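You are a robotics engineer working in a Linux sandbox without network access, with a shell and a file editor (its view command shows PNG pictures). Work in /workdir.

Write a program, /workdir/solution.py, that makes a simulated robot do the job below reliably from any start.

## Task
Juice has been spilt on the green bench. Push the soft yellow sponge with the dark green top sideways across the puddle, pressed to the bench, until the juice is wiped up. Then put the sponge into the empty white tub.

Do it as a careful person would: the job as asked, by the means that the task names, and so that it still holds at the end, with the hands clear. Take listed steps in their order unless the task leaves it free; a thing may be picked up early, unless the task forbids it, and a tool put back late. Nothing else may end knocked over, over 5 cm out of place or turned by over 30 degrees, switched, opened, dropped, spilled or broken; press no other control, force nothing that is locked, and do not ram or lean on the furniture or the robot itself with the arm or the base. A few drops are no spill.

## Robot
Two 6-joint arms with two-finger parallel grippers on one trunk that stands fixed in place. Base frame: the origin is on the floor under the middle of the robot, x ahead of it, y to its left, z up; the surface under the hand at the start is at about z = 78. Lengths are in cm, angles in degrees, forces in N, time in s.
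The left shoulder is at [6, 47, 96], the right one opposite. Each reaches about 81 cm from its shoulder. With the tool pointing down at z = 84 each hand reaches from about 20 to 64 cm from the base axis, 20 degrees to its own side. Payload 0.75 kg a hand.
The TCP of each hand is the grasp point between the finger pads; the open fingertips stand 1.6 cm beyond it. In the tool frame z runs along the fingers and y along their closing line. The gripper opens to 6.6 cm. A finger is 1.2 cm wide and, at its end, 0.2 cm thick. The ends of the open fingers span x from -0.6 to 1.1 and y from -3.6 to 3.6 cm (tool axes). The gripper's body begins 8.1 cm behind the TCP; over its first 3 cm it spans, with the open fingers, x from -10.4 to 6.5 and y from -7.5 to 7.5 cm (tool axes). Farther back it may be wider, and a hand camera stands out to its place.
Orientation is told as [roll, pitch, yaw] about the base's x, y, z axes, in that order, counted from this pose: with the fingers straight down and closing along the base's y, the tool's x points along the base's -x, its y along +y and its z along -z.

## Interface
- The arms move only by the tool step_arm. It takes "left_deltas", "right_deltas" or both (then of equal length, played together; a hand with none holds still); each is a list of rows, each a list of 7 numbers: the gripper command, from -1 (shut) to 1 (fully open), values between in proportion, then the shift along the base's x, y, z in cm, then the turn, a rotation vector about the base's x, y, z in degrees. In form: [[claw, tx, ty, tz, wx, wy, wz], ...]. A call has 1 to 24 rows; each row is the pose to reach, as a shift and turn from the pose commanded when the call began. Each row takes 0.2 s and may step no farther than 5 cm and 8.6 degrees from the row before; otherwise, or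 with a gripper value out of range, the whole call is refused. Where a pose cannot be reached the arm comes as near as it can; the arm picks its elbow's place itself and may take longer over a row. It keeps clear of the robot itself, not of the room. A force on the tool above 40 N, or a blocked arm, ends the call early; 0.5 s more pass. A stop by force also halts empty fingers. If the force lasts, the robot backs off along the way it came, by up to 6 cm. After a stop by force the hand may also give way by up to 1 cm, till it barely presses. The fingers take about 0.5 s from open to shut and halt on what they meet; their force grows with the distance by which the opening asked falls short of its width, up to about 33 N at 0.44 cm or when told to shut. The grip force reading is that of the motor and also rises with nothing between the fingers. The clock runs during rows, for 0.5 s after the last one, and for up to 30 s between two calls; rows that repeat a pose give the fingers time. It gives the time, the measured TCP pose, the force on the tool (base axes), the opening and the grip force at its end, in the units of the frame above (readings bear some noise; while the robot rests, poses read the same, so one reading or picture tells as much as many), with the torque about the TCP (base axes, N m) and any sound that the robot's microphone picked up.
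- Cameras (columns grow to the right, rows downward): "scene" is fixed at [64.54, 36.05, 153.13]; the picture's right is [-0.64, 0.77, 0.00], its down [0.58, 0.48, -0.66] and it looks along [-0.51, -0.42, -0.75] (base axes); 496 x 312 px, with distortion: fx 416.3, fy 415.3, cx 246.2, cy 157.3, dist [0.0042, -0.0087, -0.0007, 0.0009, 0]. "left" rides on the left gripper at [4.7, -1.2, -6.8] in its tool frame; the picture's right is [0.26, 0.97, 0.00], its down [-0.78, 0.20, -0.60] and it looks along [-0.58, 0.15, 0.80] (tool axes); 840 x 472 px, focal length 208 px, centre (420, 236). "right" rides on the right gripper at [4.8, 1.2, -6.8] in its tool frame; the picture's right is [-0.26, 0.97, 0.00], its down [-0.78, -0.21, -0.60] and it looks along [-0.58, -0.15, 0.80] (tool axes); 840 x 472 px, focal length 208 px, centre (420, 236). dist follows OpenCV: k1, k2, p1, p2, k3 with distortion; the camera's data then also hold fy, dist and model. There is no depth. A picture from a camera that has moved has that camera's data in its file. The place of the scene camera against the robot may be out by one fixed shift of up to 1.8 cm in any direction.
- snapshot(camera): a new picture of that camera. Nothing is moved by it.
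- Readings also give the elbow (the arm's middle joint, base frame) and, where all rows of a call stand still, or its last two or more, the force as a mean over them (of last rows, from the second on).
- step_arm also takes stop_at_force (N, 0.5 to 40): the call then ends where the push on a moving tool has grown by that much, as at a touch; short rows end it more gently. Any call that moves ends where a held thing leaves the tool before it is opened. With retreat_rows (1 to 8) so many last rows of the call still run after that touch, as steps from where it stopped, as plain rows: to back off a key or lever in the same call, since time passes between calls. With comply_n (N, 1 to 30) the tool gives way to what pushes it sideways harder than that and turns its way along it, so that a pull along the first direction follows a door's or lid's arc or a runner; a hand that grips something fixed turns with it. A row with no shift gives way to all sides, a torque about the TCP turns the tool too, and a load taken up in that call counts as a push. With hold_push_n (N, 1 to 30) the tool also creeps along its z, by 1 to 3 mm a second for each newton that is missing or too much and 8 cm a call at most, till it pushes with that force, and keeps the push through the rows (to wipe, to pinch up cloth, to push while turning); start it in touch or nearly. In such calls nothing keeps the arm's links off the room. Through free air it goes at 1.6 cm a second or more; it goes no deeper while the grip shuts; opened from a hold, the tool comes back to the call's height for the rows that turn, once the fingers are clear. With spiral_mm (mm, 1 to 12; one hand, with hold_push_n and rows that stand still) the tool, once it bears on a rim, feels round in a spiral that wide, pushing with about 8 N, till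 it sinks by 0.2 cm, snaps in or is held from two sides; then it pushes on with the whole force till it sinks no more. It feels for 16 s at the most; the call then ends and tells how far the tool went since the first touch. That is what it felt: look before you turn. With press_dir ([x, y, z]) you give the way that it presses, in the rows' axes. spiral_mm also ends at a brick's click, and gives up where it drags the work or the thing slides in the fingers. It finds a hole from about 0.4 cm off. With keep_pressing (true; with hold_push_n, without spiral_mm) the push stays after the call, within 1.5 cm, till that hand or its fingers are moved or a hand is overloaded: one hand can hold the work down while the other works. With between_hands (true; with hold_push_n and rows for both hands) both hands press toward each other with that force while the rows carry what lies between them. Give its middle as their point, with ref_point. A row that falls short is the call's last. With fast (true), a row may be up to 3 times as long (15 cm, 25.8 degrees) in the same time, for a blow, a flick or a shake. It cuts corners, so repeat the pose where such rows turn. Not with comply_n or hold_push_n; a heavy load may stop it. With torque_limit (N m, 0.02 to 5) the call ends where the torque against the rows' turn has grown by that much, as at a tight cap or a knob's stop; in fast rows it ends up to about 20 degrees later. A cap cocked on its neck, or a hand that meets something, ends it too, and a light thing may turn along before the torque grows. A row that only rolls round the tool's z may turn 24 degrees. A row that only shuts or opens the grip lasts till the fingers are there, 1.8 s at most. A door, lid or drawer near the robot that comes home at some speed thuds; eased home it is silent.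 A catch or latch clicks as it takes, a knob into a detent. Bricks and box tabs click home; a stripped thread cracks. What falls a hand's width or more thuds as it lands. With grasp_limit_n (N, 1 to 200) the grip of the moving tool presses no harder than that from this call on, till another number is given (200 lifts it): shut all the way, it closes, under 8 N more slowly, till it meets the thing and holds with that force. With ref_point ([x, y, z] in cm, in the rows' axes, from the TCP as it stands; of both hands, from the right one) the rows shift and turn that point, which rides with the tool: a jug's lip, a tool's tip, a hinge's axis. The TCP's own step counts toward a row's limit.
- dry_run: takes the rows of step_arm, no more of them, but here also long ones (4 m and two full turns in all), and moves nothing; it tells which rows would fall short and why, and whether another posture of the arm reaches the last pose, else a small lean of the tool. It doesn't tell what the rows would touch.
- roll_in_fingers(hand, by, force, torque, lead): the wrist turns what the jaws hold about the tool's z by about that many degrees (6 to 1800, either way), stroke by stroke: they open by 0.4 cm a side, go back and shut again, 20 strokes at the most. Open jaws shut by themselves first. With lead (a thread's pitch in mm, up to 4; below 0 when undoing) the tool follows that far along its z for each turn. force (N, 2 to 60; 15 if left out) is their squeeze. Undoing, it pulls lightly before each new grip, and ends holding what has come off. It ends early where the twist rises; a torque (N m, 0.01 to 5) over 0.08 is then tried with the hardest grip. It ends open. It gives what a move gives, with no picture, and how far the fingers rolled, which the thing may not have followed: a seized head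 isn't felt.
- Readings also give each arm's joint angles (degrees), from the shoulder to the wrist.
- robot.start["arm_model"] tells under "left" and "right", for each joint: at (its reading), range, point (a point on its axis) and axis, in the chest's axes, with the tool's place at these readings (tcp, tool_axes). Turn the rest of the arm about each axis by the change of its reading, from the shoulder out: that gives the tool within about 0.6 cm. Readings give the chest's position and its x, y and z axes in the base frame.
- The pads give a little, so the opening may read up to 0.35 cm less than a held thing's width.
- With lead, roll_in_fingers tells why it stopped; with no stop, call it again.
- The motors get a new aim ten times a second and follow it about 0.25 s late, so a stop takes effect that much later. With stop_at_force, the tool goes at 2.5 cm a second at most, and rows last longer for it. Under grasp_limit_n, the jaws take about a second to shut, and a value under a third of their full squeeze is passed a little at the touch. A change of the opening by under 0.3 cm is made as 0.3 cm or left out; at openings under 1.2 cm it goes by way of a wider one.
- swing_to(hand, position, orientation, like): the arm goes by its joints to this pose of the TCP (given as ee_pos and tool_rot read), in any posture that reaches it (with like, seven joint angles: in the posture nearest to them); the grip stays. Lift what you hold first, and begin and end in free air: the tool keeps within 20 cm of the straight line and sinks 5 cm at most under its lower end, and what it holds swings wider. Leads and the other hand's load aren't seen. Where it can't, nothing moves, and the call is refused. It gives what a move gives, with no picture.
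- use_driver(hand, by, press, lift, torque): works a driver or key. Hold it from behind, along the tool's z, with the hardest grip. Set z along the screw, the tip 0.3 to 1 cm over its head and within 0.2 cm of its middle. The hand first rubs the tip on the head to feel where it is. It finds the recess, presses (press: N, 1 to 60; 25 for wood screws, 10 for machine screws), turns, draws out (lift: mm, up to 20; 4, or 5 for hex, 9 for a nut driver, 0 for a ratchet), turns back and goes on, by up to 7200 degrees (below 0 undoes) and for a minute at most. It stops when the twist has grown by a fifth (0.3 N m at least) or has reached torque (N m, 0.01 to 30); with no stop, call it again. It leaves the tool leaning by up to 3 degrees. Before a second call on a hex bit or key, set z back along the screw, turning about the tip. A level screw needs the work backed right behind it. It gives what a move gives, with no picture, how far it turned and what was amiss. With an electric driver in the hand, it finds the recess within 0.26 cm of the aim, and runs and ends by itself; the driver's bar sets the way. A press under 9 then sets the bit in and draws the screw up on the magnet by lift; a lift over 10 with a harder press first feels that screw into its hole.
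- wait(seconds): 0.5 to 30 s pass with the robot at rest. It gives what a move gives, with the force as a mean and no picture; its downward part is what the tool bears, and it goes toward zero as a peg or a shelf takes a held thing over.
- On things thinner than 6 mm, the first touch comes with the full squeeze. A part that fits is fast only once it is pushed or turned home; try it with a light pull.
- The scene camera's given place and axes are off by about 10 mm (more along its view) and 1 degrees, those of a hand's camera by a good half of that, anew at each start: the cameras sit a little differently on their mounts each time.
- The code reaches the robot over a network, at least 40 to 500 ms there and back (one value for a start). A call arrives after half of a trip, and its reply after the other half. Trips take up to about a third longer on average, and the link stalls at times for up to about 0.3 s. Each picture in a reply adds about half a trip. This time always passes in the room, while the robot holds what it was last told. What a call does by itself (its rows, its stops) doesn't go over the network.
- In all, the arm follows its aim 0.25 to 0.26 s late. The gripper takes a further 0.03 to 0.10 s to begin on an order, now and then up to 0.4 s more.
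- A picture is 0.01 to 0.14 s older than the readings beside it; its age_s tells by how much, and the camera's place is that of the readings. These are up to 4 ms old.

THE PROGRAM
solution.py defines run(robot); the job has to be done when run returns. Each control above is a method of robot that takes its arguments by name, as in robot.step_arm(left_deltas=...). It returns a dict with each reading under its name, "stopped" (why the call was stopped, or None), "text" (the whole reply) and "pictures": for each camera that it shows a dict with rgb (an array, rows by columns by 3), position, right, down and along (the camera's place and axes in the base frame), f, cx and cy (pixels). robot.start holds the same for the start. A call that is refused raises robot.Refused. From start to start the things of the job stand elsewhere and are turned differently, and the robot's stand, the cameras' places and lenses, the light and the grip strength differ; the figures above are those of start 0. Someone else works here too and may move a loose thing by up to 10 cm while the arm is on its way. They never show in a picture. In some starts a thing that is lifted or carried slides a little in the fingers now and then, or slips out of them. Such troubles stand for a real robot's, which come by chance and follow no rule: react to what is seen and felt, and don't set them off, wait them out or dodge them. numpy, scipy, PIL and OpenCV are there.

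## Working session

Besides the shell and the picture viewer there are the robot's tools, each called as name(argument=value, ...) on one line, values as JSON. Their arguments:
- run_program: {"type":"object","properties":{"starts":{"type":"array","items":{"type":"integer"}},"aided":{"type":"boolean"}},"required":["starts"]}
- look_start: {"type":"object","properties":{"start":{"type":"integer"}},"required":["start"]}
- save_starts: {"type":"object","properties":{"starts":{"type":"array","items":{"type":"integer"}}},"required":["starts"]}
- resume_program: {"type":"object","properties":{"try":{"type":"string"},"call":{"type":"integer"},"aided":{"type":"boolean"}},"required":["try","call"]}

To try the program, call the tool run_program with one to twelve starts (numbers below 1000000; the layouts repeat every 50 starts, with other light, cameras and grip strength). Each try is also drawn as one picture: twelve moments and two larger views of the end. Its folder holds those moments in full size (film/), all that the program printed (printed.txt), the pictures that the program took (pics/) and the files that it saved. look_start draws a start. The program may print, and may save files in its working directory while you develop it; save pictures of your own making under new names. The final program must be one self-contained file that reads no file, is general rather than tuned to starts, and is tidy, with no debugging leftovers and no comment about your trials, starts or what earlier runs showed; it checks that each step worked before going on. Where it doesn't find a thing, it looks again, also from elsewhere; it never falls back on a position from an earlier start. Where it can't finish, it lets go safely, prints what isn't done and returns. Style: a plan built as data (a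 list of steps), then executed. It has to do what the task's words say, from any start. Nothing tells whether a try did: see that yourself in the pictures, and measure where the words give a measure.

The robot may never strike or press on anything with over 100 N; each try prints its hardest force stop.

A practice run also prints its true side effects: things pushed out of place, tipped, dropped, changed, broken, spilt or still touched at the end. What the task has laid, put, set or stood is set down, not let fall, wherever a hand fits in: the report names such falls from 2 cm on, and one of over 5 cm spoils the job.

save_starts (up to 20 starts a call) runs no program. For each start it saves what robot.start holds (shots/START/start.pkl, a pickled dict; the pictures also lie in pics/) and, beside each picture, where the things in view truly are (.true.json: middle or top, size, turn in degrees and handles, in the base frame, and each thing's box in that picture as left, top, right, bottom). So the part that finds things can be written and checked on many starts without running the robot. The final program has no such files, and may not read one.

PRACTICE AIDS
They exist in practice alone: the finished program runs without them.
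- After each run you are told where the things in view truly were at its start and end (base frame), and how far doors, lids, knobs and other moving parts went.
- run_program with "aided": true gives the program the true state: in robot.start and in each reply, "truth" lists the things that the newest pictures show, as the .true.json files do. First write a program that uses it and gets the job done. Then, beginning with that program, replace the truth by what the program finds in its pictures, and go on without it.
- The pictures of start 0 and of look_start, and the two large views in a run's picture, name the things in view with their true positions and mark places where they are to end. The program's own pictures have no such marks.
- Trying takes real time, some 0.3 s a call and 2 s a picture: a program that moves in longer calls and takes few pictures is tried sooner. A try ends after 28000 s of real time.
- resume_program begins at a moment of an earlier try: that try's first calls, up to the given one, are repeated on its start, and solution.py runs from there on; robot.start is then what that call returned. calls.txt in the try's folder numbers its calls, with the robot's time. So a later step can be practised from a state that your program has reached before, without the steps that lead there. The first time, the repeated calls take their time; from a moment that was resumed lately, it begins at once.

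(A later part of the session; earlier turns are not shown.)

View /workdir/dev/m_ends061.png

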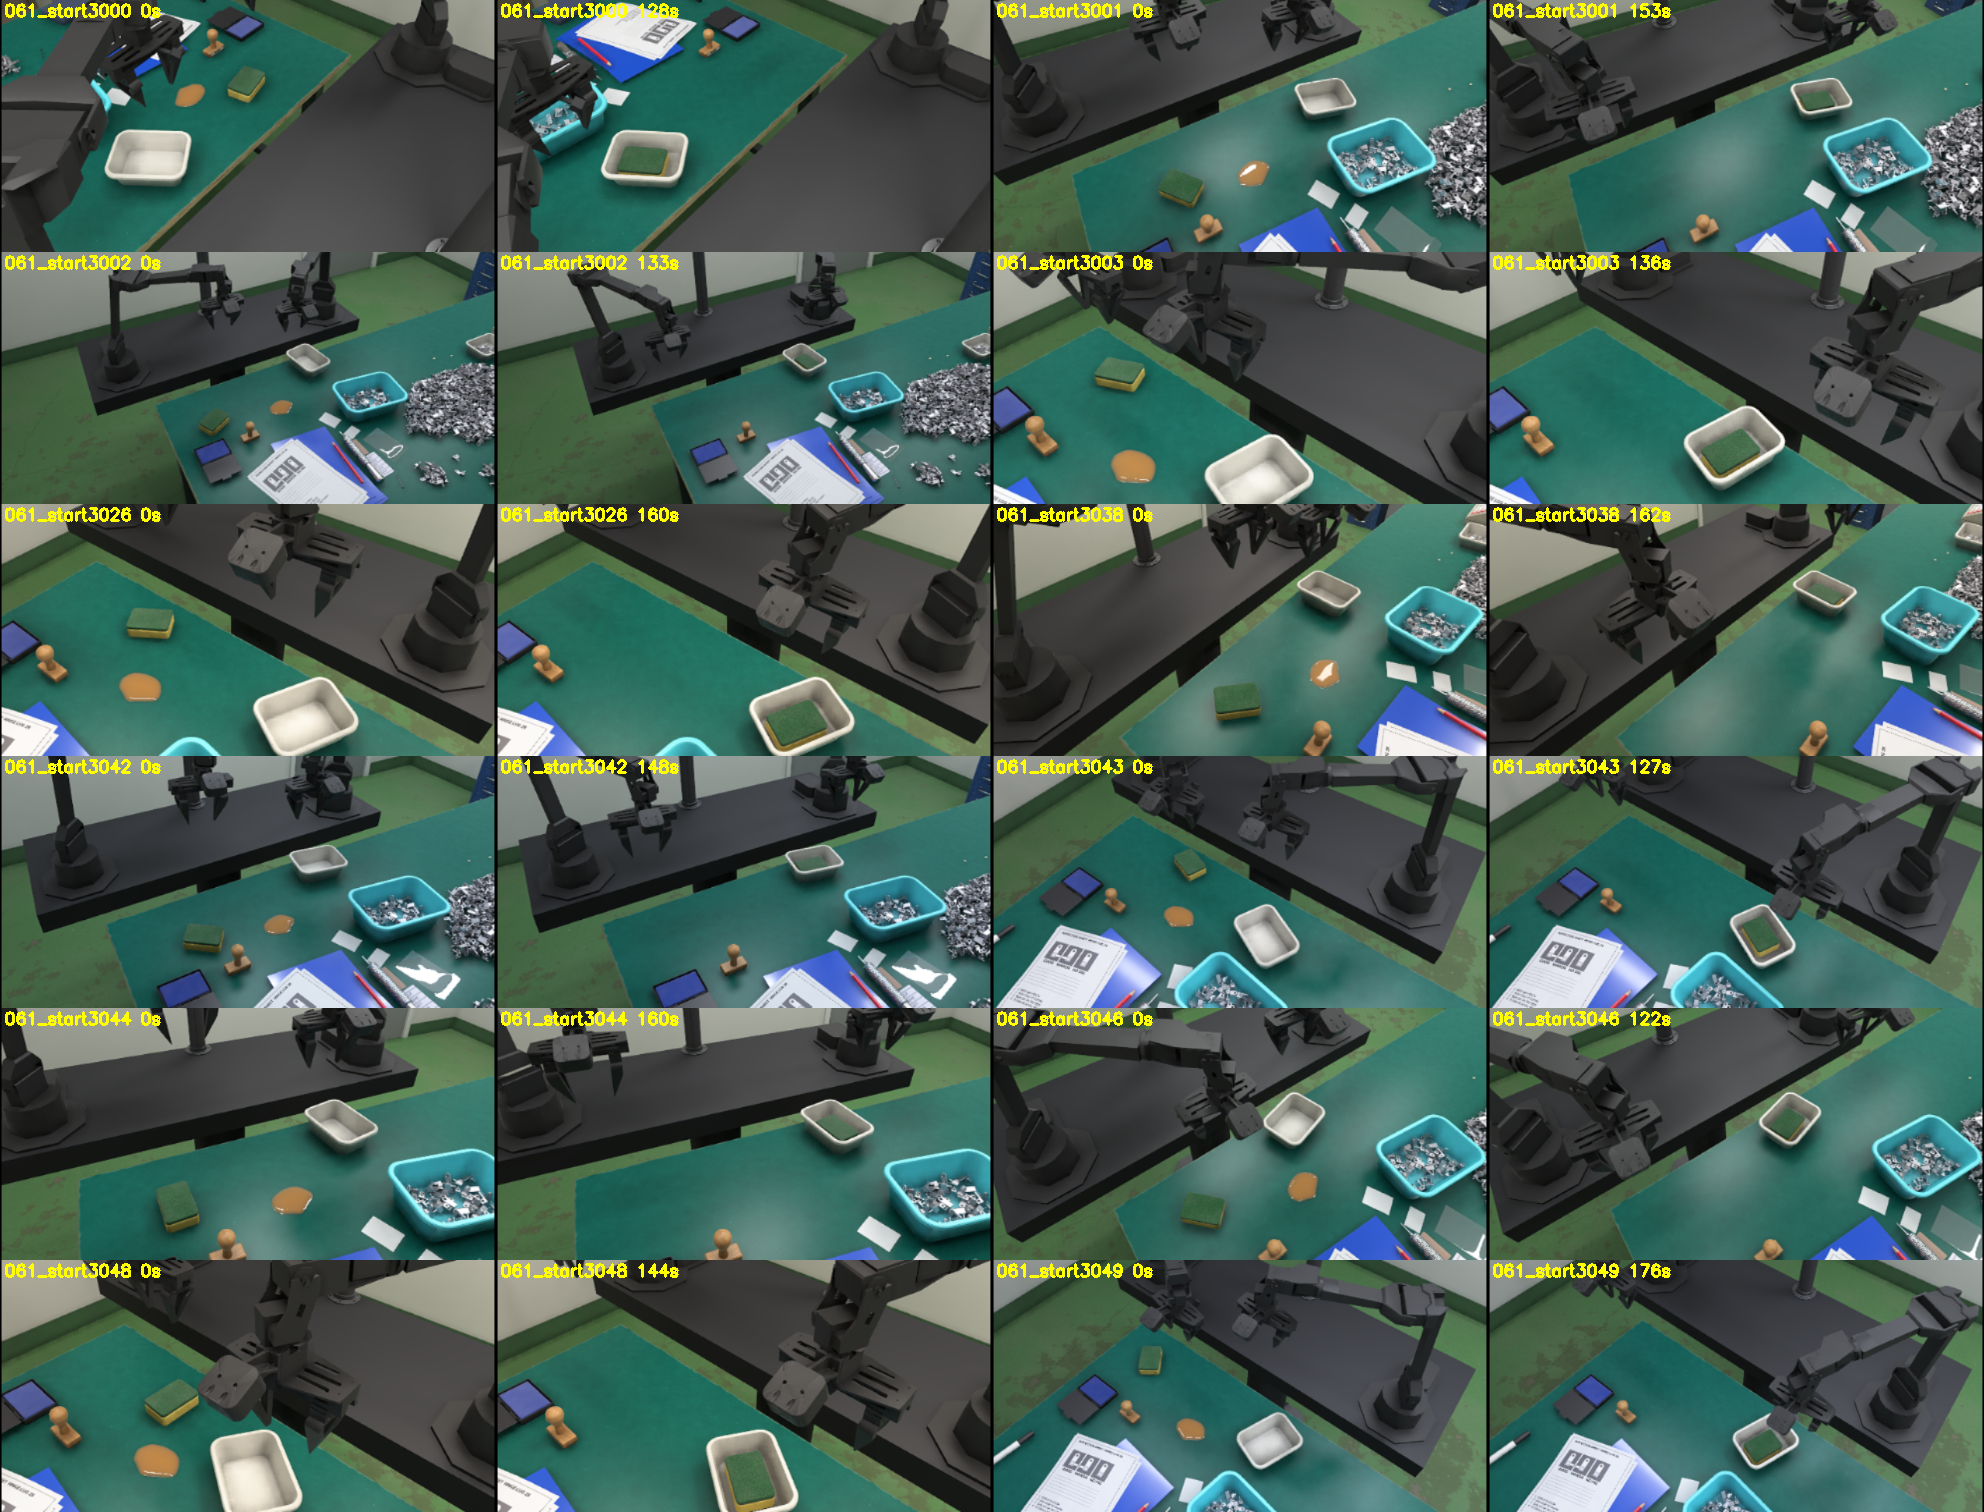

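View /workdir/dev/m_dry061.png

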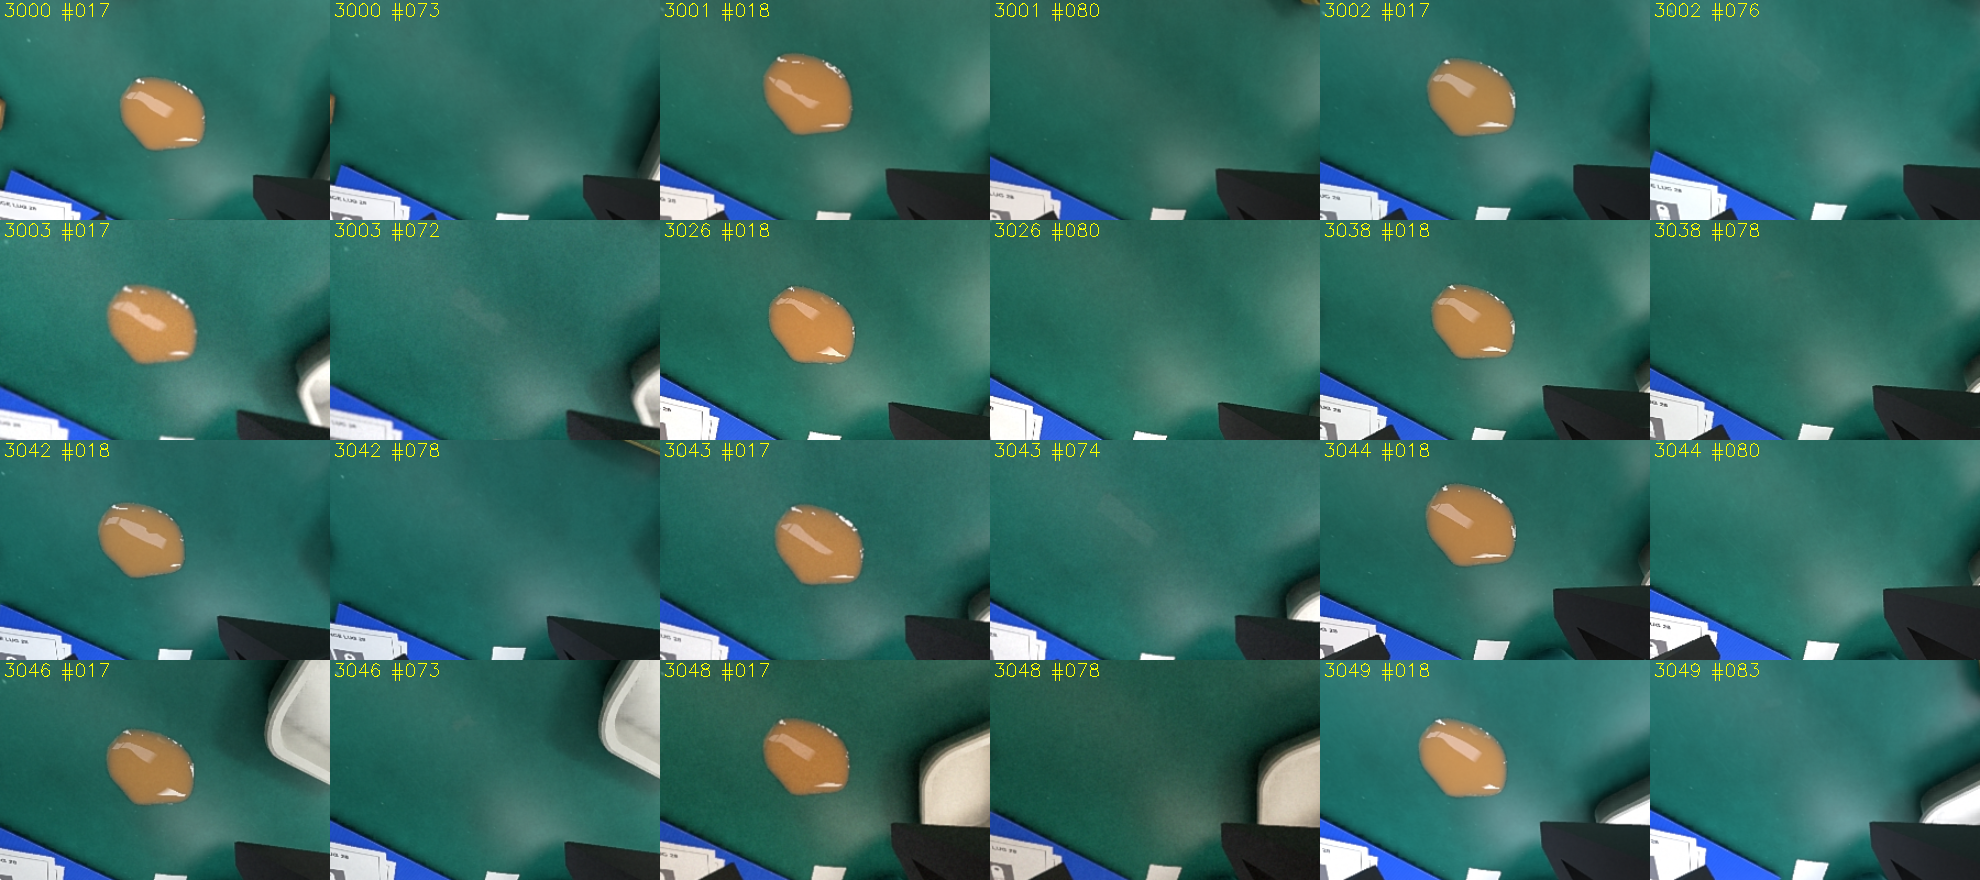

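View /workdir/runs/061_start3003/film.png

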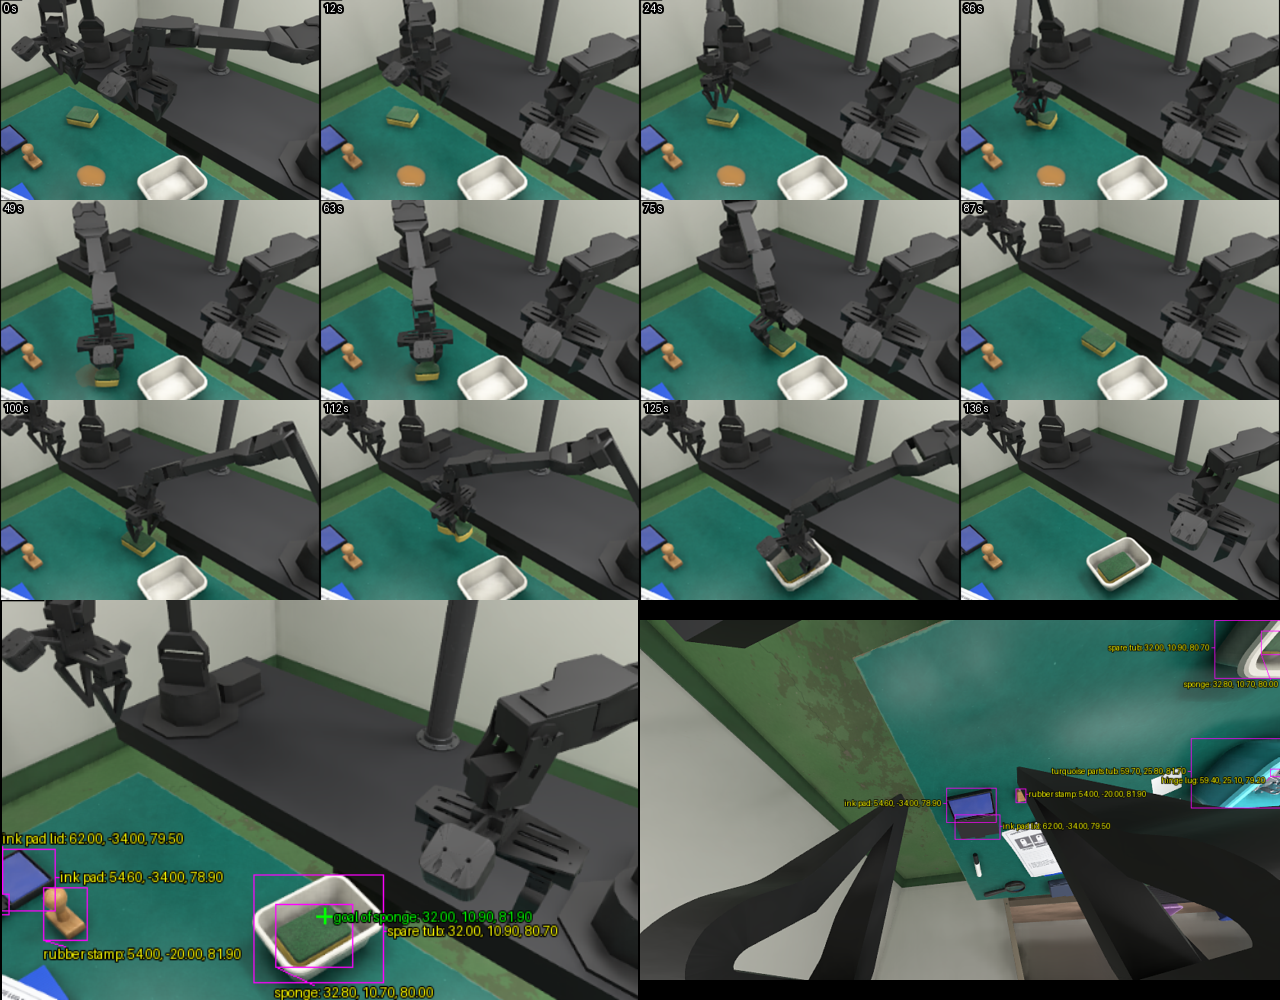

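run_program(starts=[3004,3005,3006,3008,3010,3023,3031,3034,3035,3041,3076,3088])

```text
start 3004: the program ran to its end; ended at 129 s after 96 calls; force stops 0; side effects: none; picture: runs/062_start3004/film.png
truly, at the start (base frame, cm): sponge middle [34.2, -20.3, 79.6]; spare tub middle [37.4, 18.7, 80.7], turned -129.0 degrees; hinge lug middle [54.2, 19.3, 79.8], turned 56.0 degrees; hinge lug middle [54.4, 18.1, 78.6], turned 59.0 degrees; hinge lug middle [54.2, 21.0, 79.4], turned -39.0 degrees; hinge lug middle [55.8, 20.7, 79.2], turned 178.0 degrees; hinge lug middle [54.8, 25.5, 79.2], turned 116.0 degrees; hinge lug middle [55.7, 22.9, 79.2], turned 125.0 degrees; hinge lug middle [59.0, 17.7, 79.5], turned 93.0 degrees; hinge lug middle [55.8, 26.1, 80.1], turned -62.0 degrees; hinge lug middle [58.1, 22.4, 80.3], turned -43.0 degrees; hinge lug middle [58.4, 21.5, 79.4], turned 1.0 degrees; hinge lug middle [59.0, 18.1, 79.8], turned 178.0 degrees; white paper scrap middle [59.5, 9.5, 78.1], its own corners [[63.5, 8.6, 78.0], [61.4, 13.1, 78.0], [55.5, 10.4, 78.0], [57.6, 5.9, 78.0]], 100% lying open; hinge lug middle [54.7, 27.3, 78.6], turned -112.0 degrees; hinge lug middle [59.7, 19.7, 79.8], turned 20.0 degrees
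truly, at the end (base frame, cm): sponge middle [36.8, 18.1, 80.0]; spare tub middle [37.4, 18.7, 80.7], turned -129.0 degrees; hinge lug middle [54.2, 30.0, 79.7], turned 165.0 degrees; hinge lug middle [54.7, 27.3, 78.6], turned -112.0 degrees; hinge lug middle [54.8, 25.5, 79.2], turned 116.0 degrees; hinge lug middle [55.8, 26.1, 80.1], turned -62.0 degrees; hinge lug middle [56.0, 29.5, 80.0], turned 118.0 degrees; hinge lug middle [55.6, 31.7, 79.9], turned -76.0 degrees; hinge lug middle [56.0, 34.8, 78.9], turned -92.0 degrees; hinge lug middle [54.2, 21.0, 79.4], turned -39.0 degrees; rubber stamp middle [54.0, -20.0, 81.9], turned -90.0 degrees; hinge lug middle [56.5, 28.0, 78.6], turned 100.0 degrees; hinge lug middle [54.2, 19.3, 79.8], turned 56.0 degrees; ink pad middle [54.6, -34.0, 78.9], turned 90.0 degrees; hinge lug middle [56.4, 30.0, 79.2], turned -140.0 degrees; hinge lug middle [56.8, 25.2, 78.5], turned -178.0 degrees
truly, parts that move: ink pad lid turns from 0 (shut) to 180 (open) degrees: 180 at the start, 180 to 180 on the way, 180 at the end
The juice is wiped up and the sponge is in the tub.

start 3005: the program ran to its end; ended at 124 s after 99 calls; force stops 0; side effects: none; picture: runs/062_start3005/film.png
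truly, at the start (base frame, cm): sponge middle [36.5, -28.1, 79.6]; spare tub middle [36.2, 11.2, 80.7], turned -96.0 degrees; rubber stamp middle [54.0, -25.0, 81.9], turned -90.0 degrees; hinge lug middle [54.2, 14.3, 79.8], turned 56.0 degrees; hinge lug middle [54.2, 16.0, 79.4], turned -39.0 degrees; hinge lug middle [54.8, 20.5, 79.2], turned 116.0 degrees; hinge lug middle [55.8, 15.7, 79.2], turned 178.0 degrees; hinge lug middle [55.7, 17.9, 79.2], turned 125.0 degrees; hinge lug middle [55.8, 21.1, 80.1], turned -62.0 degrees; hinge lug middle [54.7, 22.3, 78.6], turned -112.0 degrees; hinge lug middle [59.0, 12.7, 79.5], turned 93.0 degrees; hinge lug middle [58.1, 17.4, 80.3], turned -43.0 degrees; hinge lug middle [58.4, 16.5, 79.4], turned 1.0 degrees; hinge lug middle [59.0, 13.1, 79.8], turned 178.0 degrees; hinge lug middle [56.8, 20.2, 78.5], turned -178.0 degrees; hinge lug middle [54.2, 25.0, 79.7], turned 165.0 degrees
truly, at the end (base frame, cm): sponge middle [36.0, 10.0, 80.0]; spare tub middle [36.2, 11.2, 80.7], turned -96.0 degrees; rubber stamp middle [54.0, -25.0, 81.9], turned -90.0 degrees; hinge lug middle [54.2, 25.0, 79.7], turned 165.0 degrees; hinge lug middle [56.0, 29.8, 78.9], turned -92.0 degrees; hinge lug middle [55.6, 26.7, 79.9], turned -76.0 degrees; hinge lug middle [54.7, 22.3, 78.6], turned -112.0 degrees; hinge lug middle [56.0, 24.5, 80.0], turned 118.0 degrees; hinge lug middle [55.8, 21.1, 80.1], turned -62.0 degrees; hinge lug middle [54.8, 20.5, 79.2], turned 116.0 degrees; ink pad middle [54.6, -39.0, 78.9], turned 90.0 degrees; hinge lug middle [56.4, 25.0, 79.2], turned -140.0 degrees; hinge lug middle [56.5, 23.0, 78.6], turned 100.0 degrees; hinge lug middle [58.6, 28.5, 78.5], turned -130.0 degrees;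 hinge lug middle [59.1, 25.8, 79.8], turned -39.0 degrees; hinge lug middle [54.2, 16.0, 79.4], turned -39.0 degrees
truly, parts that move: ink pad lid turns from 0 (shut) to 180 (open) degrees: 180 at the start, 180 to 180 on the way, 180 at the end
The juice is wiped up and the sponge is in the tub.

start 3006: the program ran to its end; ended at 127 s after 97 calls; force stops 0; side effects: none; picture: runs/062_start3006/film.png
truly, at the start (base frame, cm): sponge middle [31.4, -21.3, 79.6]; spare tub middle [35.5, 15.6, 80.7], turned -93.0 degrees; hinge lug middle [54.2, 14.3, 79.8], turned 56.0 degrees; hinge lug middle [54.4, 13.1, 78.6], turned 59.0 degrees; hinge lug middle [54.2, 16.0, 79.4], turned -39.0 degrees; hinge lug middle [54.8, 20.5, 79.2], turned 116.0 degrees; hinge lug middle [55.8, 15.7, 79.2], turned 178.0 degrees; hinge lug middle [55.7, 17.9, 79.2], turned 125.0 degrees; hinge lug middle [55.8, 21.1, 80.1], turned -62.0 degrees; hinge lug middle [57.9, 13.1, 79.2], turned -18.0 degrees; hinge lug middle [59.0, 12.7, 79.5], turned 93.0 degrees; hinge lug middle [58.1, 17.4, 80.3], turned -43.0 degrees; hinge lug middle [58.4, 16.5, 79.4], turned 1.0 degrees; hinge lug middle [59.0, 13.1, 79.8], turned 178.0 degrees; hinge lug middle [59.7, 14.7, 79.8], turned 20.0 degrees; hinge lug middle [58.9, 17.6, 78.6], turned 169.0 degrees
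truly, at the end (base frame, cm): sponge middle [35.4, 15.1, 80.0]; spare tub middle [35.5, 15.6, 80.7], turned -93.0 degrees; rubber stamp middle [54.0, -25.0, 81.9], turned -90.0 degrees; hinge lug middle [55.6, 26.7, 79.9], turned -76.0 degrees; hinge lug middle [55.8, 21.1, 80.1], turned -62.0 degrees; hinge lug middle [54.8, 20.5, 79.2], turned 116.0 degrees; ink pad middle [54.6, -39.0, 78.9], turned 90.0 degrees; hinge lug middle [58.6, 28.5, 78.5], turned -130.0 degrees; hinge lug middle [54.2, 16.0, 79.4], turned -39.0 degrees; hinge lug middle [54.2, 14.3, 79.8], turned 56.0 degrees; hinge lug middle [55.7, 17.9, 79.2], turned 125.0 degrees; turquoise parts tub middle [59.7, 20.8, 81.7], turned 82.0 degrees; hinge lug middle [58.1, 17.4, 80.3], turned -43.0 degrees; hinge lug middle [60.1, 26.3, 79.2], turned -72.0 degrees; hinge lug middle [60.6, 29.2, 79.8], turned -125.0 degrees; hinge lug middle [60.7, 27.4, 79.7], turned 171.0 degrees
truly, parts that move: ink pad lid turns from 0 (shut) to 180 (open) degrees: 180 at the start, 180 to 180 on the way, 180 at the end
The juice is wiped up and the sponge is in the tub.

start 3008: the program ran to its end; ended at 139 s after 106 calls; force stops 0; side effects: none; picture: runs/062_start3008/film.png
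truly, at the start (base frame, cm): sponge middle [38.9, -12.7, 79.6]; spare tub middle [36.9, 13.3, 80.7], turned -144.0 degrees; rubber stamp middle [59.0, -25.0, 81.9], turned -90.0 degrees; hinge lug middle [64.0, 12.7, 79.5], turned 93.0 degrees; hinge lug middle [64.0, 13.1, 79.8], turned 178.0 degrees; hinge lug middle [64.7, 14.7, 79.8], turned 20.0 degrees; turquoise parts tub middle [64.7, 20.8, 81.7], turned 82.0 degrees; hinge lug middle [63.9, 17.6, 78.6], turned 169.0 degrees; hinge lug middle [63.8, 19.7, 79.6], turned -165.0 degrees; hinge lug middle [65.6, 12.3, 79.7], turned 99.0 degrees; hinge lug middle [64.4, 20.1, 79.2], turned -164.0 degrees; white paper scrap middle [64.5, 4.5, 78.1], its own corners [[68.5, 3.6, 78.0], [66.4, 8.1, 78.0], [60.5, 5.4, 78.0], [62.6, 0.9, 78.0]], 100% lying open; hinge lug middle [67.2, 13.5, 78.5], turned 28.0 degrees; hinge lug middle [65.0, 24.4, 79.4], turned -65.0 degrees; hinge lug middle [68.1, 20.1, 79.3], turned -24.0 degrees; hinge lug middle [68.1, 11.8, 78.6], turned 111.0 degrees
truly, at the end (base frame, cm): sponge middle [38.0, 13.8, 80.0]; spare tub middle [36.9, 13.3, 80.7], turned -144.0 degrees; rubber stamp middle [59.0, -25.0, 81.9], turned -90.0 degrees; ink pad middle [59.6, -39.0, 78.9], turned 90.0 degrees; turquoise parts tub middle [64.7, 20.8, 81.7], turned 82.0 degrees; hinge lug middle [65.6, 29.2, 79.8], turned -125.0 degrees; hinge lug middle [65.7, 27.4, 79.7], turned 171.0 degrees; hinge lug middle [63.9, 17.6, 78.6], turned 169.0 degrees; hinge lug middle [64.7, 44.6, 79.3], turned 98.0 degrees; ink pad lid middle [67.0, -39.0, 79.5], turned to 180.0 degrees (shut 0.0, open 180.0); hinge lug middle [65.9, 41.8, 79.0], turned 142.0 degrees; hinge lug middle [68.1, 40.8, 79.2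], turned 4.0 degrees; hinge lug middle [68.4, 42.4, 80.4], turned 72.0 degrees; hinge lug middle [65.6, 45.1, 78.2], turned 151.0 degrees; hinge lug middle [66.7, 48.4, 80.5], turned -21.0 degrees; hinge lug middle [67.5, 38.9, 78.8], turned -140.0 degrees
truly, parts that move: ink pad lid turns from 0 (shut) to 180 (open) degrees: 180 at the start, 180 to 180 on the way, 180 at the end
The juice is wiped up and the sponge is in the tub.

start 3010: the program ran to its end; ended at 171 s after 106 calls; force stops 0; side effects: none; picture: runs/062_start3010/film.png
truly, at the start (base frame, cm): sponge middle [33.9, -17.8, 79.6]; spare tub middle [35.9, 17.0, 80.7], turned 47.0 degrees; rubber stamp middle [54.0, -25.0, 81.9], turned -90.0 degrees; ink pad middle [54.6, -39.0, 78.9], turned 90.0 degrees; ink pad lid middle [62.0, -39.0, 79.5], turned to 180.0 degrees (shut 0.0, open 180.0); hinge lug middle [55.8, 21.1, 80.1], turned -62.0 degrees; hinge lug middle [58.1, 17.4, 80.3], turned -43.0 degrees; hinge lug middle [59.0, 13.1, 79.8], turned 178.0 degrees; hinge lug middle [56.8, 20.2, 78.5], turned -178.0 degrees; white paper scrap middle [59.5, 4.5, 78.1], its own corners [[63.5, 3.6, 78.0], [61.4, 8.1, 78.0], [55.5, 5.4, 78.0], [57.6, 0.9, 78.0]], 100% lying open; hinge lug middle [56.0, 24.5, 80.0], turned 118.0 degrees; hinge lug middle [59.7, 14.7, 79.8], turned 20.0 degrees; hinge lug middle [56.5, 23.0, 78.6], turned 100.0 degrees; turquoise parts tub middle [59.7, 20.8, 81.7], turned 82.0 degrees; hinge lug middle [58.9, 17.6, 78.6], turned 169.0 degrees; hinge lug middle [58.8, 19.7, 79.6], turned -165.0 degrees
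truly, at the end (base frame, cm): sponge middle [36.2, 9.0, 80.0]; spare tub middle [36.3, 9.2, 80.7], turned 47.0 degrees; rubber stamp middle [54.0, -25.0, 81.9], turned -90.0 degrees; hinge lug middle [56.0, 29.8, 78.9], turned -92.0 degrees; hinge lug middle [55.6, 26.7, 79.9], turned -76.0 degrees; hinge lug middle [56.0, 24.5, 80.0], turned 118.0 degrees; hinge lug middle [55.8, 21.1, 80.1], turned -62.0 degrees; ink pad middle [54.6, -39.0, 78.9], turned 90.0 degrees; hinge lug middle [56.5, 23.0, 78.6], turned 100.0 degrees; hinge lug middle [58.6, 28.5, 78.5], turned -130.0 degrees; hinge lug middle [59.1, 25.8, 79.8], turned -39.0 degrees; hinge lug middle [56.8, 20.2, 78.5], turned -178.0 degrees; turquoise parts tub middle [59.7, 20.8, 81.7], turned 82.0 degrees; hinge lug middle [58.1, 17.4, 80.3], turned -43.0 degrees; hinge lug middle [58.4, 20.8, 79.2], turned -86.0 degrees; hinge lug middle [60.0, 24.4, 79.4], turned -65.0 degrees
truly, parts that move: ink pad lid turns from 0 (shut) to 180 (open) degrees: 180 at the start, 180 to 180 on the way, 180 at the end
The juice is wiped up and the sponge is in the tub.

start 3023: the program ran to its end; ended at 126 s after 100 calls; force stops 0; side effects: none; picture: runs/062_start3023/film.png
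truly, at the start (base frame, cm): sponge middle [33.0, -19.1, 79.6]; spare tub middle [34.3, 19.4, 80.7], turned -71.0 degrees; rubber stamp middle [54.0, -15.0, 81.9], turned -90.0 degrees; ink pad middle [54.6, -29.0, 78.9], turned 90.0 degrees; white paper scrap middle [59.5, 14.5, 78.1], its own corners [[63.5, 13.6, 78.0], [61.4, 18.1, 78.0], [55.5, 15.4, 78.0], [57.6, 10.9, 78.0]], 100% lying open; hinge lug middle [59.0, 23.1, 79.8], turned 178.0 degrees; hinge lug middle [58.1, 27.4, 80.3], turned -43.0 degrees; hinge lug middle [58.4, 26.5, 79.4], turned 1.0 degrees; hinge lug middle [59.7, 24.7, 79.8], turned 20.0 degrees; hinge lug middle [58.9, 27.6, 78.6], turned 169.0 degrees; ink pad lid middle [62.0, -29.0, 79.5], turned to 180.0 degrees (shut 0.0, open 180.0); turquoise parts tub middle [59.7, 30.8, 81.7], turned 82.0 degrees; hinge lug middle [62.2, 23.5, 78.5], turned 28.0 degrees; hinge lug middle [58.8, 29.7, 79.6], turned -165.0 degrees; hinge lug middle [58.4, 30.8, 79.2], turned -86.0 degrees; hinge lug middle [59.4, 30.1, 79.2], turned -164.0 degrees
truly, at the end (base frame, cm): sponge middle [34.6, 18.6, 80.0]; spare tub middle [34.3, 19.4, 80.7], turned -71.0 degrees; ink pad middle [54.6, -29.0, 78.9], turned 90.0 degrees; turquoise parts tub middle [59.7, 30.8, 81.7], turned 82.0 degrees; hinge lug middle [58.4, 30.8, 79.2], turned -86.0 degrees; hinge lug middle [59.1, 35.8, 79.8], turned -39.0 degrees; rubber stamp middle [54.0, -15.0, 81.9], turned -90.0 degrees; hinge lug middle [59.4, 30.1, 79.2], turned -164.0 degrees; hinge lug middle [60.0, 34.4, 79.4], turned -65.0 degrees; hinge lug middle [60.1, 36.3, 79.2], turned -72.0 degrees; hinge lug middle [62.2, 32.6, 79.3], turned -129.0 degrees; hinge lug middle [60.7, 37.4, 79.7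], turned 171.0 degrees; hinge lug middle [62.5, 34.9, 79.8], turned -13.0 degrees; hinge lug middle [60.6, 39.2, 79.8], turned -125.0 degrees; ink pad lid middle [62.0, -29.0, 79.5], turned to 180.0 degrees (shut 0.0, open 180.0); hinge lug middle [63.4, 35.5, 78.6], turned -75.0 degrees
truly, parts that move: ink pad lid turns from 0 (shut) to 180 (open) degrees: 180 at the start, 180 to 180 on the way, 180 at the end
The juice is wiped up and the sponge is in the tub.

start 3031: the program ran to its end; ended at 179 s after 99 calls; force stops 0; side effects: none; picture: runs/062_start3031/film.png
truly, at the start (base frame, cm): sponge middle [27.6, -10.9, 79.6]; spare tub middle [34.0, 30.5, 80.7], turned 12.0 degrees; rubber stamp middle [54.0, -15.0, 81.9], turned -90.0 degrees; white paper scrap middle [59.5, 14.5, 78.1], its own corners [[63.5, 13.6, 78.0], [61.4, 18.1, 78.0], [55.5, 15.4, 78.0], [57.6, 10.9, 78.0]], 100% lying open; ink pad middle [54.6, -29.0, 78.9], turned 90.0 degrees; hinge lug middle [55.8, 25.7, 79.2], turned 178.0 degrees; hinge lug middle [58.1, 27.4, 80.3], turned -43.0 degrees; turquoise parts tub middle [59.7, 30.8, 81.7], turned 82.0 degrees; hinge lug middle [58.4, 26.5, 79.4], turned 1.0 degrees; hinge lug middle [57.9, 23.1, 79.2], turned -18.0 degrees; hinge lug middle [59.0, 22.7, 79.5], turned 93.0 degrees; hinge lug middle [58.9, 27.6, 78.6], turned 169.0 degrees; hinge lug middle [59.0, 23.1, 79.8], turned 178.0 degrees; hinge lug middle [59.7, 24.7, 79.8], turned 20.0 degrees; hinge lug middle [58.4, 30.8, 79.2], turned -86.0 degrees; hinge lug middle [58.8, 29.7, 79.6], turned -165.0 degrees
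truly, at the end (base frame, cm): sponge middle [34.3, 30.7, 80.0]; spare tub middle [34.0, 30.5, 80.7], turned 12.0 degrees; ink pad middle [54.6, -29.0, 78.9], turned 90.0 degrees; hinge lug middle [58.1, 27.4, 80.3], turned -43.0 degrees; turquoise parts tub middle [59.7, 30.8, 81.7], turned 82.0 degrees; hinge lug middle [58.8, 29.7, 79.6], turned -165.0 degrees; hinge lug middle [58.9, 27.6, 78.6], turned 169.0 degrees; hinge lug middle [59.4, 30.1, 79.2], turned -164.0 degrees; rubber stamp middle [54.0, -15.0, 81.9], turned -90.0 degrees; hinge lug middle [59.7, 24.7, 79.8], turned 20.0 degrees; hinge lug middle [59.0, 22.7, 79.5], turned 93.0 degrees; hinge lug middle [59.0, 23.1, 79.8], turned 178.0 degrees; hinge lug middle [60.0, 34.4, 79.4], turned -65.0 degrees; hinge lug middle [62.2, 32.6, 79.3], turned -129.0 degrees; hinge lug middle [62.1, 31.6, 78.6], turned -129.0 degrees; hinge lug middle [62.5, 34.9, 79.8], turned -13.0 degrees
truly, parts that move: ink pad lid turns from 0 (shut) to 180 (open) degrees: 180 at the start, 180 to 180 on the way, 180 at the end
The juice is wiped up and the sponge is in the tub.

start 3034: the program ran to its end; ended at 168 s after 99 calls; force stops 0; side effects: none; picture: runs/062_start3034/film.png
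truly, at the start (base frame, cm): sponge middle [31.0, -20.5, 79.6]; spare tub middle [29.7, 17.0, 80.7], turned -6.0 degrees; white paper scrap middle [59.5, 14.5, 78.1], its own corners [[63.5, 13.6, 78.0], [61.4, 18.1, 78.0], [55.5, 15.4, 78.0], [57.6, 10.9, 78.0]], 100% lying open; hinge lug middle [59.0, 23.1, 79.8], turned 178.0 degrees; rubber stamp middle [54.0, -15.0, 81.9], turned -90.0 degrees; hinge lug middle [58.4, 26.5, 79.4], turned 1.0 degrees; hinge lug middle [58.1, 27.4, 80.3], turned -43.0 degrees; hinge lug middle [59.7, 24.7, 79.8], turned 20.0 degrees; hinge lug middle [56.8, 30.2, 78.5], turned -178.0 degrees; hinge lug middle [58.9, 27.6, 78.6], turned 169.0 degrees; turquoise parts tub middle [59.7, 30.8, 81.7], turned 82.0 degrees; hinge lug middle [58.8, 29.7, 79.6], turned -165.0 degrees; hinge lug middle [59.4, 30.1, 79.2], turned -164.0 degrees; hinge lug middle [58.4, 30.8, 79.2], turned -86.0 degrees; hinge lug middle [63.3, 23.0, 79.4], turned 173.0 degrees; ink pad middle [54.6, -29.0, 78.9], turned 90.0 degrees
truly, at the end (base frame, cm): sponge middle [30.7, 17.2, 80.0]; spare tub middle [29.7, 17.0, 80.7], turned -6.0 degrees; ink pad middle [54.6, -29.0, 78.9], turned 90.0 degrees; hinge lug middle [56.0, 39.8, 78.9], turned -92.0 degrees; turquoise parts tub middle [59.7, 30.8, 81.7], turned 82.0 degrees; rubber stamp middle [54.0, -15.0, 81.9], turned -90.0 degrees; hinge lug middle [58.9, 27.6, 78.6], turned 169.0 degrees; hinge lug middle [58.8, 29.7, 79.6], turned -165.0 degrees; hinge lug middle [59.4, 30.1, 79.2], turned -164.0 degrees; hinge lug middle [59.7, 24.7, 79.8], turned 20.0 degrees; hinge lug middle [59.0, 23.1, 79.8], turned 178.0 degrees; hinge lug middle [60.0, 34.4, 79.4], turned -65.0 degrees; hinge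 lug middle [60.7, 37.4, 79.7], turned 171.0 degrees; hinge lug middle [62.2, 32.6, 79.3], turned -129.0 degrees; hinge lug middle [60.6, 39.2, 79.8], turned -125.0 degrees; hinge lug middle [62.1, 31.6, 78.6], turned -129.0 degrees
truly, parts that move: ink pad lid turns from 0 (shut) to 180 (open) degrees: 180 at the start, 180 to 180 on the way, 180 at the end
The juice is wiped up and the sponge is in the tub.

start 3035: the program ran to its end; ended at 130 s after 100 calls; force stops 0; side effects: none; picture: runs/062_start3035/film.png
truly, at the start (base frame, cm): sponge middle [41.9, -17.9, 79.6]; spare tub middle [35.7, 26.3, 80.7], turned -105.0 degrees; rubber stamp middle [59.0, -15.0, 81.9], turned -90.0 degrees; ink pad middle [59.6, -29.0, 78.9], turned 90.0 degrees; ink pad lid middle [67.0, -29.0, 79.5], turned to 180.0 degrees (shut 0.0, open 180.0)
truly, at the end (base frame, cm): sponge middle [35.3, 25.6, 80.0]; spare tub middle [35.7, 26.3, 80.7], turned -105.0 degrees; hinge lug middle [59.2, 35.0, 79.7], turned 165.0 degrees; ink pad middle [59.6, -29.0, 78.9], turned 90.0 degrees; turquoise parts tub middle [64.7, 30.8, 81.7], turned 82.0 degrees; rubber stamp middle [59.0, -15.0, 81.9], turned -90.0 degrees; hinge lug middle [63.9, 27.6, 78.6], turned 169.0 degrees; hinge lug middle [64.7, 24.7, 79.8], turned 20.0 degrees; hinge lug middle [64.0, 23.1, 79.8], turned 178.0 degrees; hinge lug middle [65.6, 22.3, 79.7], turned 99.0 degrees; hinge lug middle [68.1, 30.1, 79.3], turned -24.0 degrees; hinge lug middle [67.2, 23.5, 78.5], turned 28.0 degrees; ink pad lid middle [67.0, -29.0, 79.5], turned to 180.0 degrees (shut 0.0, open 180.0); hinge lug middle [68.8, 27.2, 79.4], turned -37.0 degrees; hinge lug middle [69.1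, 29.5, 78.6], turned -41.0 degrees; hinge lug middle [68.7, 27.5, 79.8], turned -173.0 degrees
truly, parts that move: ink pad lid turns from 0 (shut) to 180 (open) degrees: 180 at the start, 180 to 180 on the way, 180 at the end
The juice is wiped up and the sponge is in the tub.

start 3041: the program ran to its end; ended at 134 s after 97 calls; force stops 0; side effects: none; picture: runs/062_start3041/film.png
truly, at the start (base frame, cm): sponge middle [29.8, -5.6, 79.6]; spare tub middle [29.2, 18.3, 80.7], turned 4.0 degrees; rubber stamp middle [54.0, -15.0, 81.9], turned -90.0 degrees; ink pad middle [54.6, -29.0, 78.9], turned 90.0 degrees; ink pad lid middle [62.0, -29.0, 79.5], turned to 180.0 degrees (shut 0.0, open 180.0); hinge lug middle [55.8, 25.7, 79.2], turned 178.0 degrees; hinge lug middle [57.9, 23.1, 79.2], turned -18.0 degrees; hinge lug middle [58.1, 27.4, 80.3], turned -43.0 degrees; hinge lug middle [59.0, 22.7, 79.5], turned 93.0 degrees; hinge lug middle [59.0, 23.1, 79.8], turned 178.0 degrees; hinge lug middle [59.7, 24.7, 79.8], turned 20.0 degrees; turquoise parts tub middle [59.7, 30.8, 81.7], turned 82.0 degrees; hinge lug middle [58.9, 27.6, 78.6], turned 169.0 degrees; hinge lug middle [60.6, 22.3, 79.7], turned 99.0 degrees; white paper scrap middle [59.5, 14.5, 78.1], its own corners [[63.5, 13.6, 78.0], [61.4, 18.1, 78.0], [55.5, 15.4, 78.0], [57.6, 10.9, 78.0]], 100% lying open; hinge lug middle [58.8, 29.7, 79.6], turned -165.0 degrees
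truly, at the end (base frame, cm): sponge middle [29.5, 18.9, 80.0]; spare tub middle [29.1, 18.5, 80.7], turned 4.0 degrees; ink pad middle [54.6, -29.0, 78.9], turned 90.0 degrees; hinge lug middle [56.0, 39.8, 78.9], turned -92.0 degrees; turquoise parts tub middle [59.7, 30.8, 81.7], turned 82.0 degrees; rubber stamp middle [54.0, -15.0, 81.9], turned -90.0 degrees; hinge lug middle [59.0, 23.1, 79.8], turned 178.0 degrees; hinge lug middle [60.0, 34.4, 79.4], turned -65.0 degrees; hinge lug middle [60.7, 37.4, 79.7], turned 171.0 degrees; hinge lug middle [62.2, 32.6, 79.3], turned -129.0 degrees; hinge lug middle [60.6, 39.2, 79.8], turned -125.0 degrees; hinge lug middle [62.5, 34.9, 79.8], turned -13.0 degrees; hinge lug middle [62.2, 23.5, 78.5], turned 28.0 degrees; hinge lug middle [63.4, 35.5, 78.6], turned -75.0 degrees; ink pad lid middle [62.0, -29.0, 79.5], turned to 180.0 degrees (shut 0.0, open 180.0); hinge lug middle [63.1, 25.2, 79.4], turned 167.0 degrees
truly, parts that move: ink pad lid turns from 0 (shut) to 180 (open) degrees: 180 at the start, 180 to 180 on the way, 180 at the end
The juice is wiped up and the sponge is in the tub.

start 3076: the program ran to its end; ended at 170 s after 98 calls; force stops 0; side effects: none; picture: runs/062_start3076/film.png
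truly, at the start (base frame, cm): sponge middle [32.7, -8.3, 79.6]; spare tub middle [34.9, 33.1, 80.7], turned 150.0 degrees; hinge lug middle [54.2, 24.3, 79.8], turned 56.0 degrees; hinge lug middle [55.8, 31.1, 80.1], turned -62.0 degrees; hinge lug middle [54.4, 23.1, 78.6], turned 59.0 degrees; hinge lug middle [55.7, 27.9, 79.2], turned 125.0 degrees; hinge lug middle [56.0, 34.5, 80.0], turned 118.0 degrees; hinge lug middle [55.8, 25.7, 79.2], turned 178.0 degrees; hinge lug middle [58.1, 27.4, 80.3], turned -43.0 degrees; turquoise parts tub middle [59.7, 30.8, 81.7], turned 82.0 degrees; hinge lug middle [56.8, 30.2, 78.5], turned -178.0 degrees; hinge lug middle [56.5, 33.0, 78.6], turned 100.0 degrees; hinge lug middle [58.4, 26.5, 79.4], turned 1.0 degrees; hinge lug middle [57.9, 23.1, 79.2], turned -18.0 degrees; hinge lug middle [59.0, 22.7, 79.5], turned 93.0 degrees; hinge lug middle [58.9, 27.6, 78.6], turned 169.0 degrees
truly, at the end (base frame, cm): sponge middle [35.5, 32.8, 80.0]; spare tub middle [34.9, 33.1, 80.7], turned 150.0 degrees; hinge lug middle [54.2, 24.3, 79.8], turned 56.0 degrees; hinge lug middle [54.4, 23.1, 78.6], turned 59.0 degrees; ink pad middle [54.6, -29.0, 78.9], turned 90.0 degrees; hinge lug middle [58.1, 27.4, 80.3], turned -43.0 degrees; turquoise parts tub middle [59.7, 30.8, 81.7], turned 82.0 degrees; hinge lug middle [58.9, 27.6, 78.6], turned 169.0 degrees; hinge lug middle [58.8, 29.7, 79.6], turned -165.0 degrees; hinge lug middle [59.4, 30.1, 79.2], turned -164.0 degrees; rubber stamp middle [54.0, -15.0, 81.9], turned -90.0 degrees; hinge lug middle [59.7, 24.7, 79.8], turned 20.0 degrees; hinge lug middle [59.0, 22.7, 79.5], turned 93.0 degrees; hinge lug middle [59.0, 23.1, 79.8], turned 178.0 degrees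; hinge lug middle [60.0, 34.4, 79.4], turned -65.0 degrees; hinge lug middle [60.1, 36.3, 79.2], turned -72.0 degrees
truly, parts that move: ink pad lid turns from 0 (shut) to 180 (open) degrees: 180 at the start, 180 to 180 on the way, 180 at the end
The juice is wiped up and the sponge is in the tub.

start 3088: the program ran to its end; ended at 126 s after 97 calls; force stops 0; side effects: none; picture: runs/062_start3088/film.png
truly, at the start (base frame, cm): sponge middle [36.0, -18.6, 79.6]; spare tub middle [32.3, 26.1, 80.7], turned -3.0 degrees; rubber stamp middle [54.0, -15.0, 81.9], turned -90.0 degrees; ink pad middle [54.6, -29.0, 78.9], turned 90.0 degrees; white paper scrap middle [59.5, 14.5, 78.1], its own corners [[63.5, 13.6, 78.0], [61.4, 18.1, 78.0], [55.5, 15.4, 78.0], [57.6, 10.9, 78.0]], 100% lying open; ink pad lid middle [62.0, -29.0, 79.5], turned to 180.0 degrees (shut 0.0, open 180.0); hinge lug middle [55.8, 25.7, 79.2], turned 178.0 degrees; hinge lug middle [57.9, 23.1, 79.2], turned -18.0 degrees; hinge lug middle [59.0, 22.7, 79.5], turned 93.0 degrees; hinge lug middle [58.1, 27.4, 80.3], turned -43.0 degrees; hinge lug middle [58.4, 26.5, 79.4], turned 1.0 degrees; hinge lug middle [59.0, 23.1, 79.8], turned 178.0 degrees; hinge lug middle [59.7, 24.7, 79.8], turned 20.0 degrees; hinge lug middle [60.6, 22.3, 79.7], turned 99.0 degrees; turquoise parts tub middle [59.7, 30.8, 81.7], turned 82.0 degrees; hinge lug middle [58.9, 27.6, 78.6], turned 169.0 degrees
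truly, at the end (base frame, cm): sponge middle [32.5, 26.3, 80.0]; spare tub middle [32.3, 26.1, 80.7], turned -3.0 degrees; ink pad middle [54.6, -29.0, 78.9], turned 90.0 degrees; turquoise parts tub middle [59.7, 30.8, 81.7], turned 82.0 degrees; rubber stamp middle [54.0, -15.0, 81.9], turned -90.0 degrees; hinge lug middle [58.9, 27.6, 78.6], turned 169.0 degrees; hinge lug middle [59.7, 24.7, 79.8], turned 20.0 degrees; hinge lug middle [59.0, 23.1, 79.8], turned 178.0 degrees; hinge lug middle [60.6, 22.3, 79.7], turned 99.0 degrees; ink pad lid middle [62.0, -29.0, 79.5], turned to 180.0 degrees (shut 0.0, open 180.0); hinge lug middle [62.2, 23.5, 78.5], turned 28.0 degrees; hinge lug middle [63.8, 27.2, 79.4], turned -37.0 degrees; hinge lug middle [63.7, 27.5, 79.8], turned -173.0 degrees; hinge lug middle [63.1, 25.2, 79.4], turned 167.0 degrees; hinge lug middle [63.3, 23.0, 79.4], turned 173.0 degrees; white paper scrap middle [59.5, 14.5, 78.1], its own corners [[63.5, 13.6, 78.0], [61.4, 18.1, 78.0], [55.5, 15.4, 78.0], [57.6, 10.9, 78.0]], 100% lying open
truly, parts that move: ink pad lid turns from 0 (shut) to 180 (open) degrees: 180 at the start, 180 to 180 on the way, 180 at the end
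The juice is wiped up and the sponge is in the tub.
```

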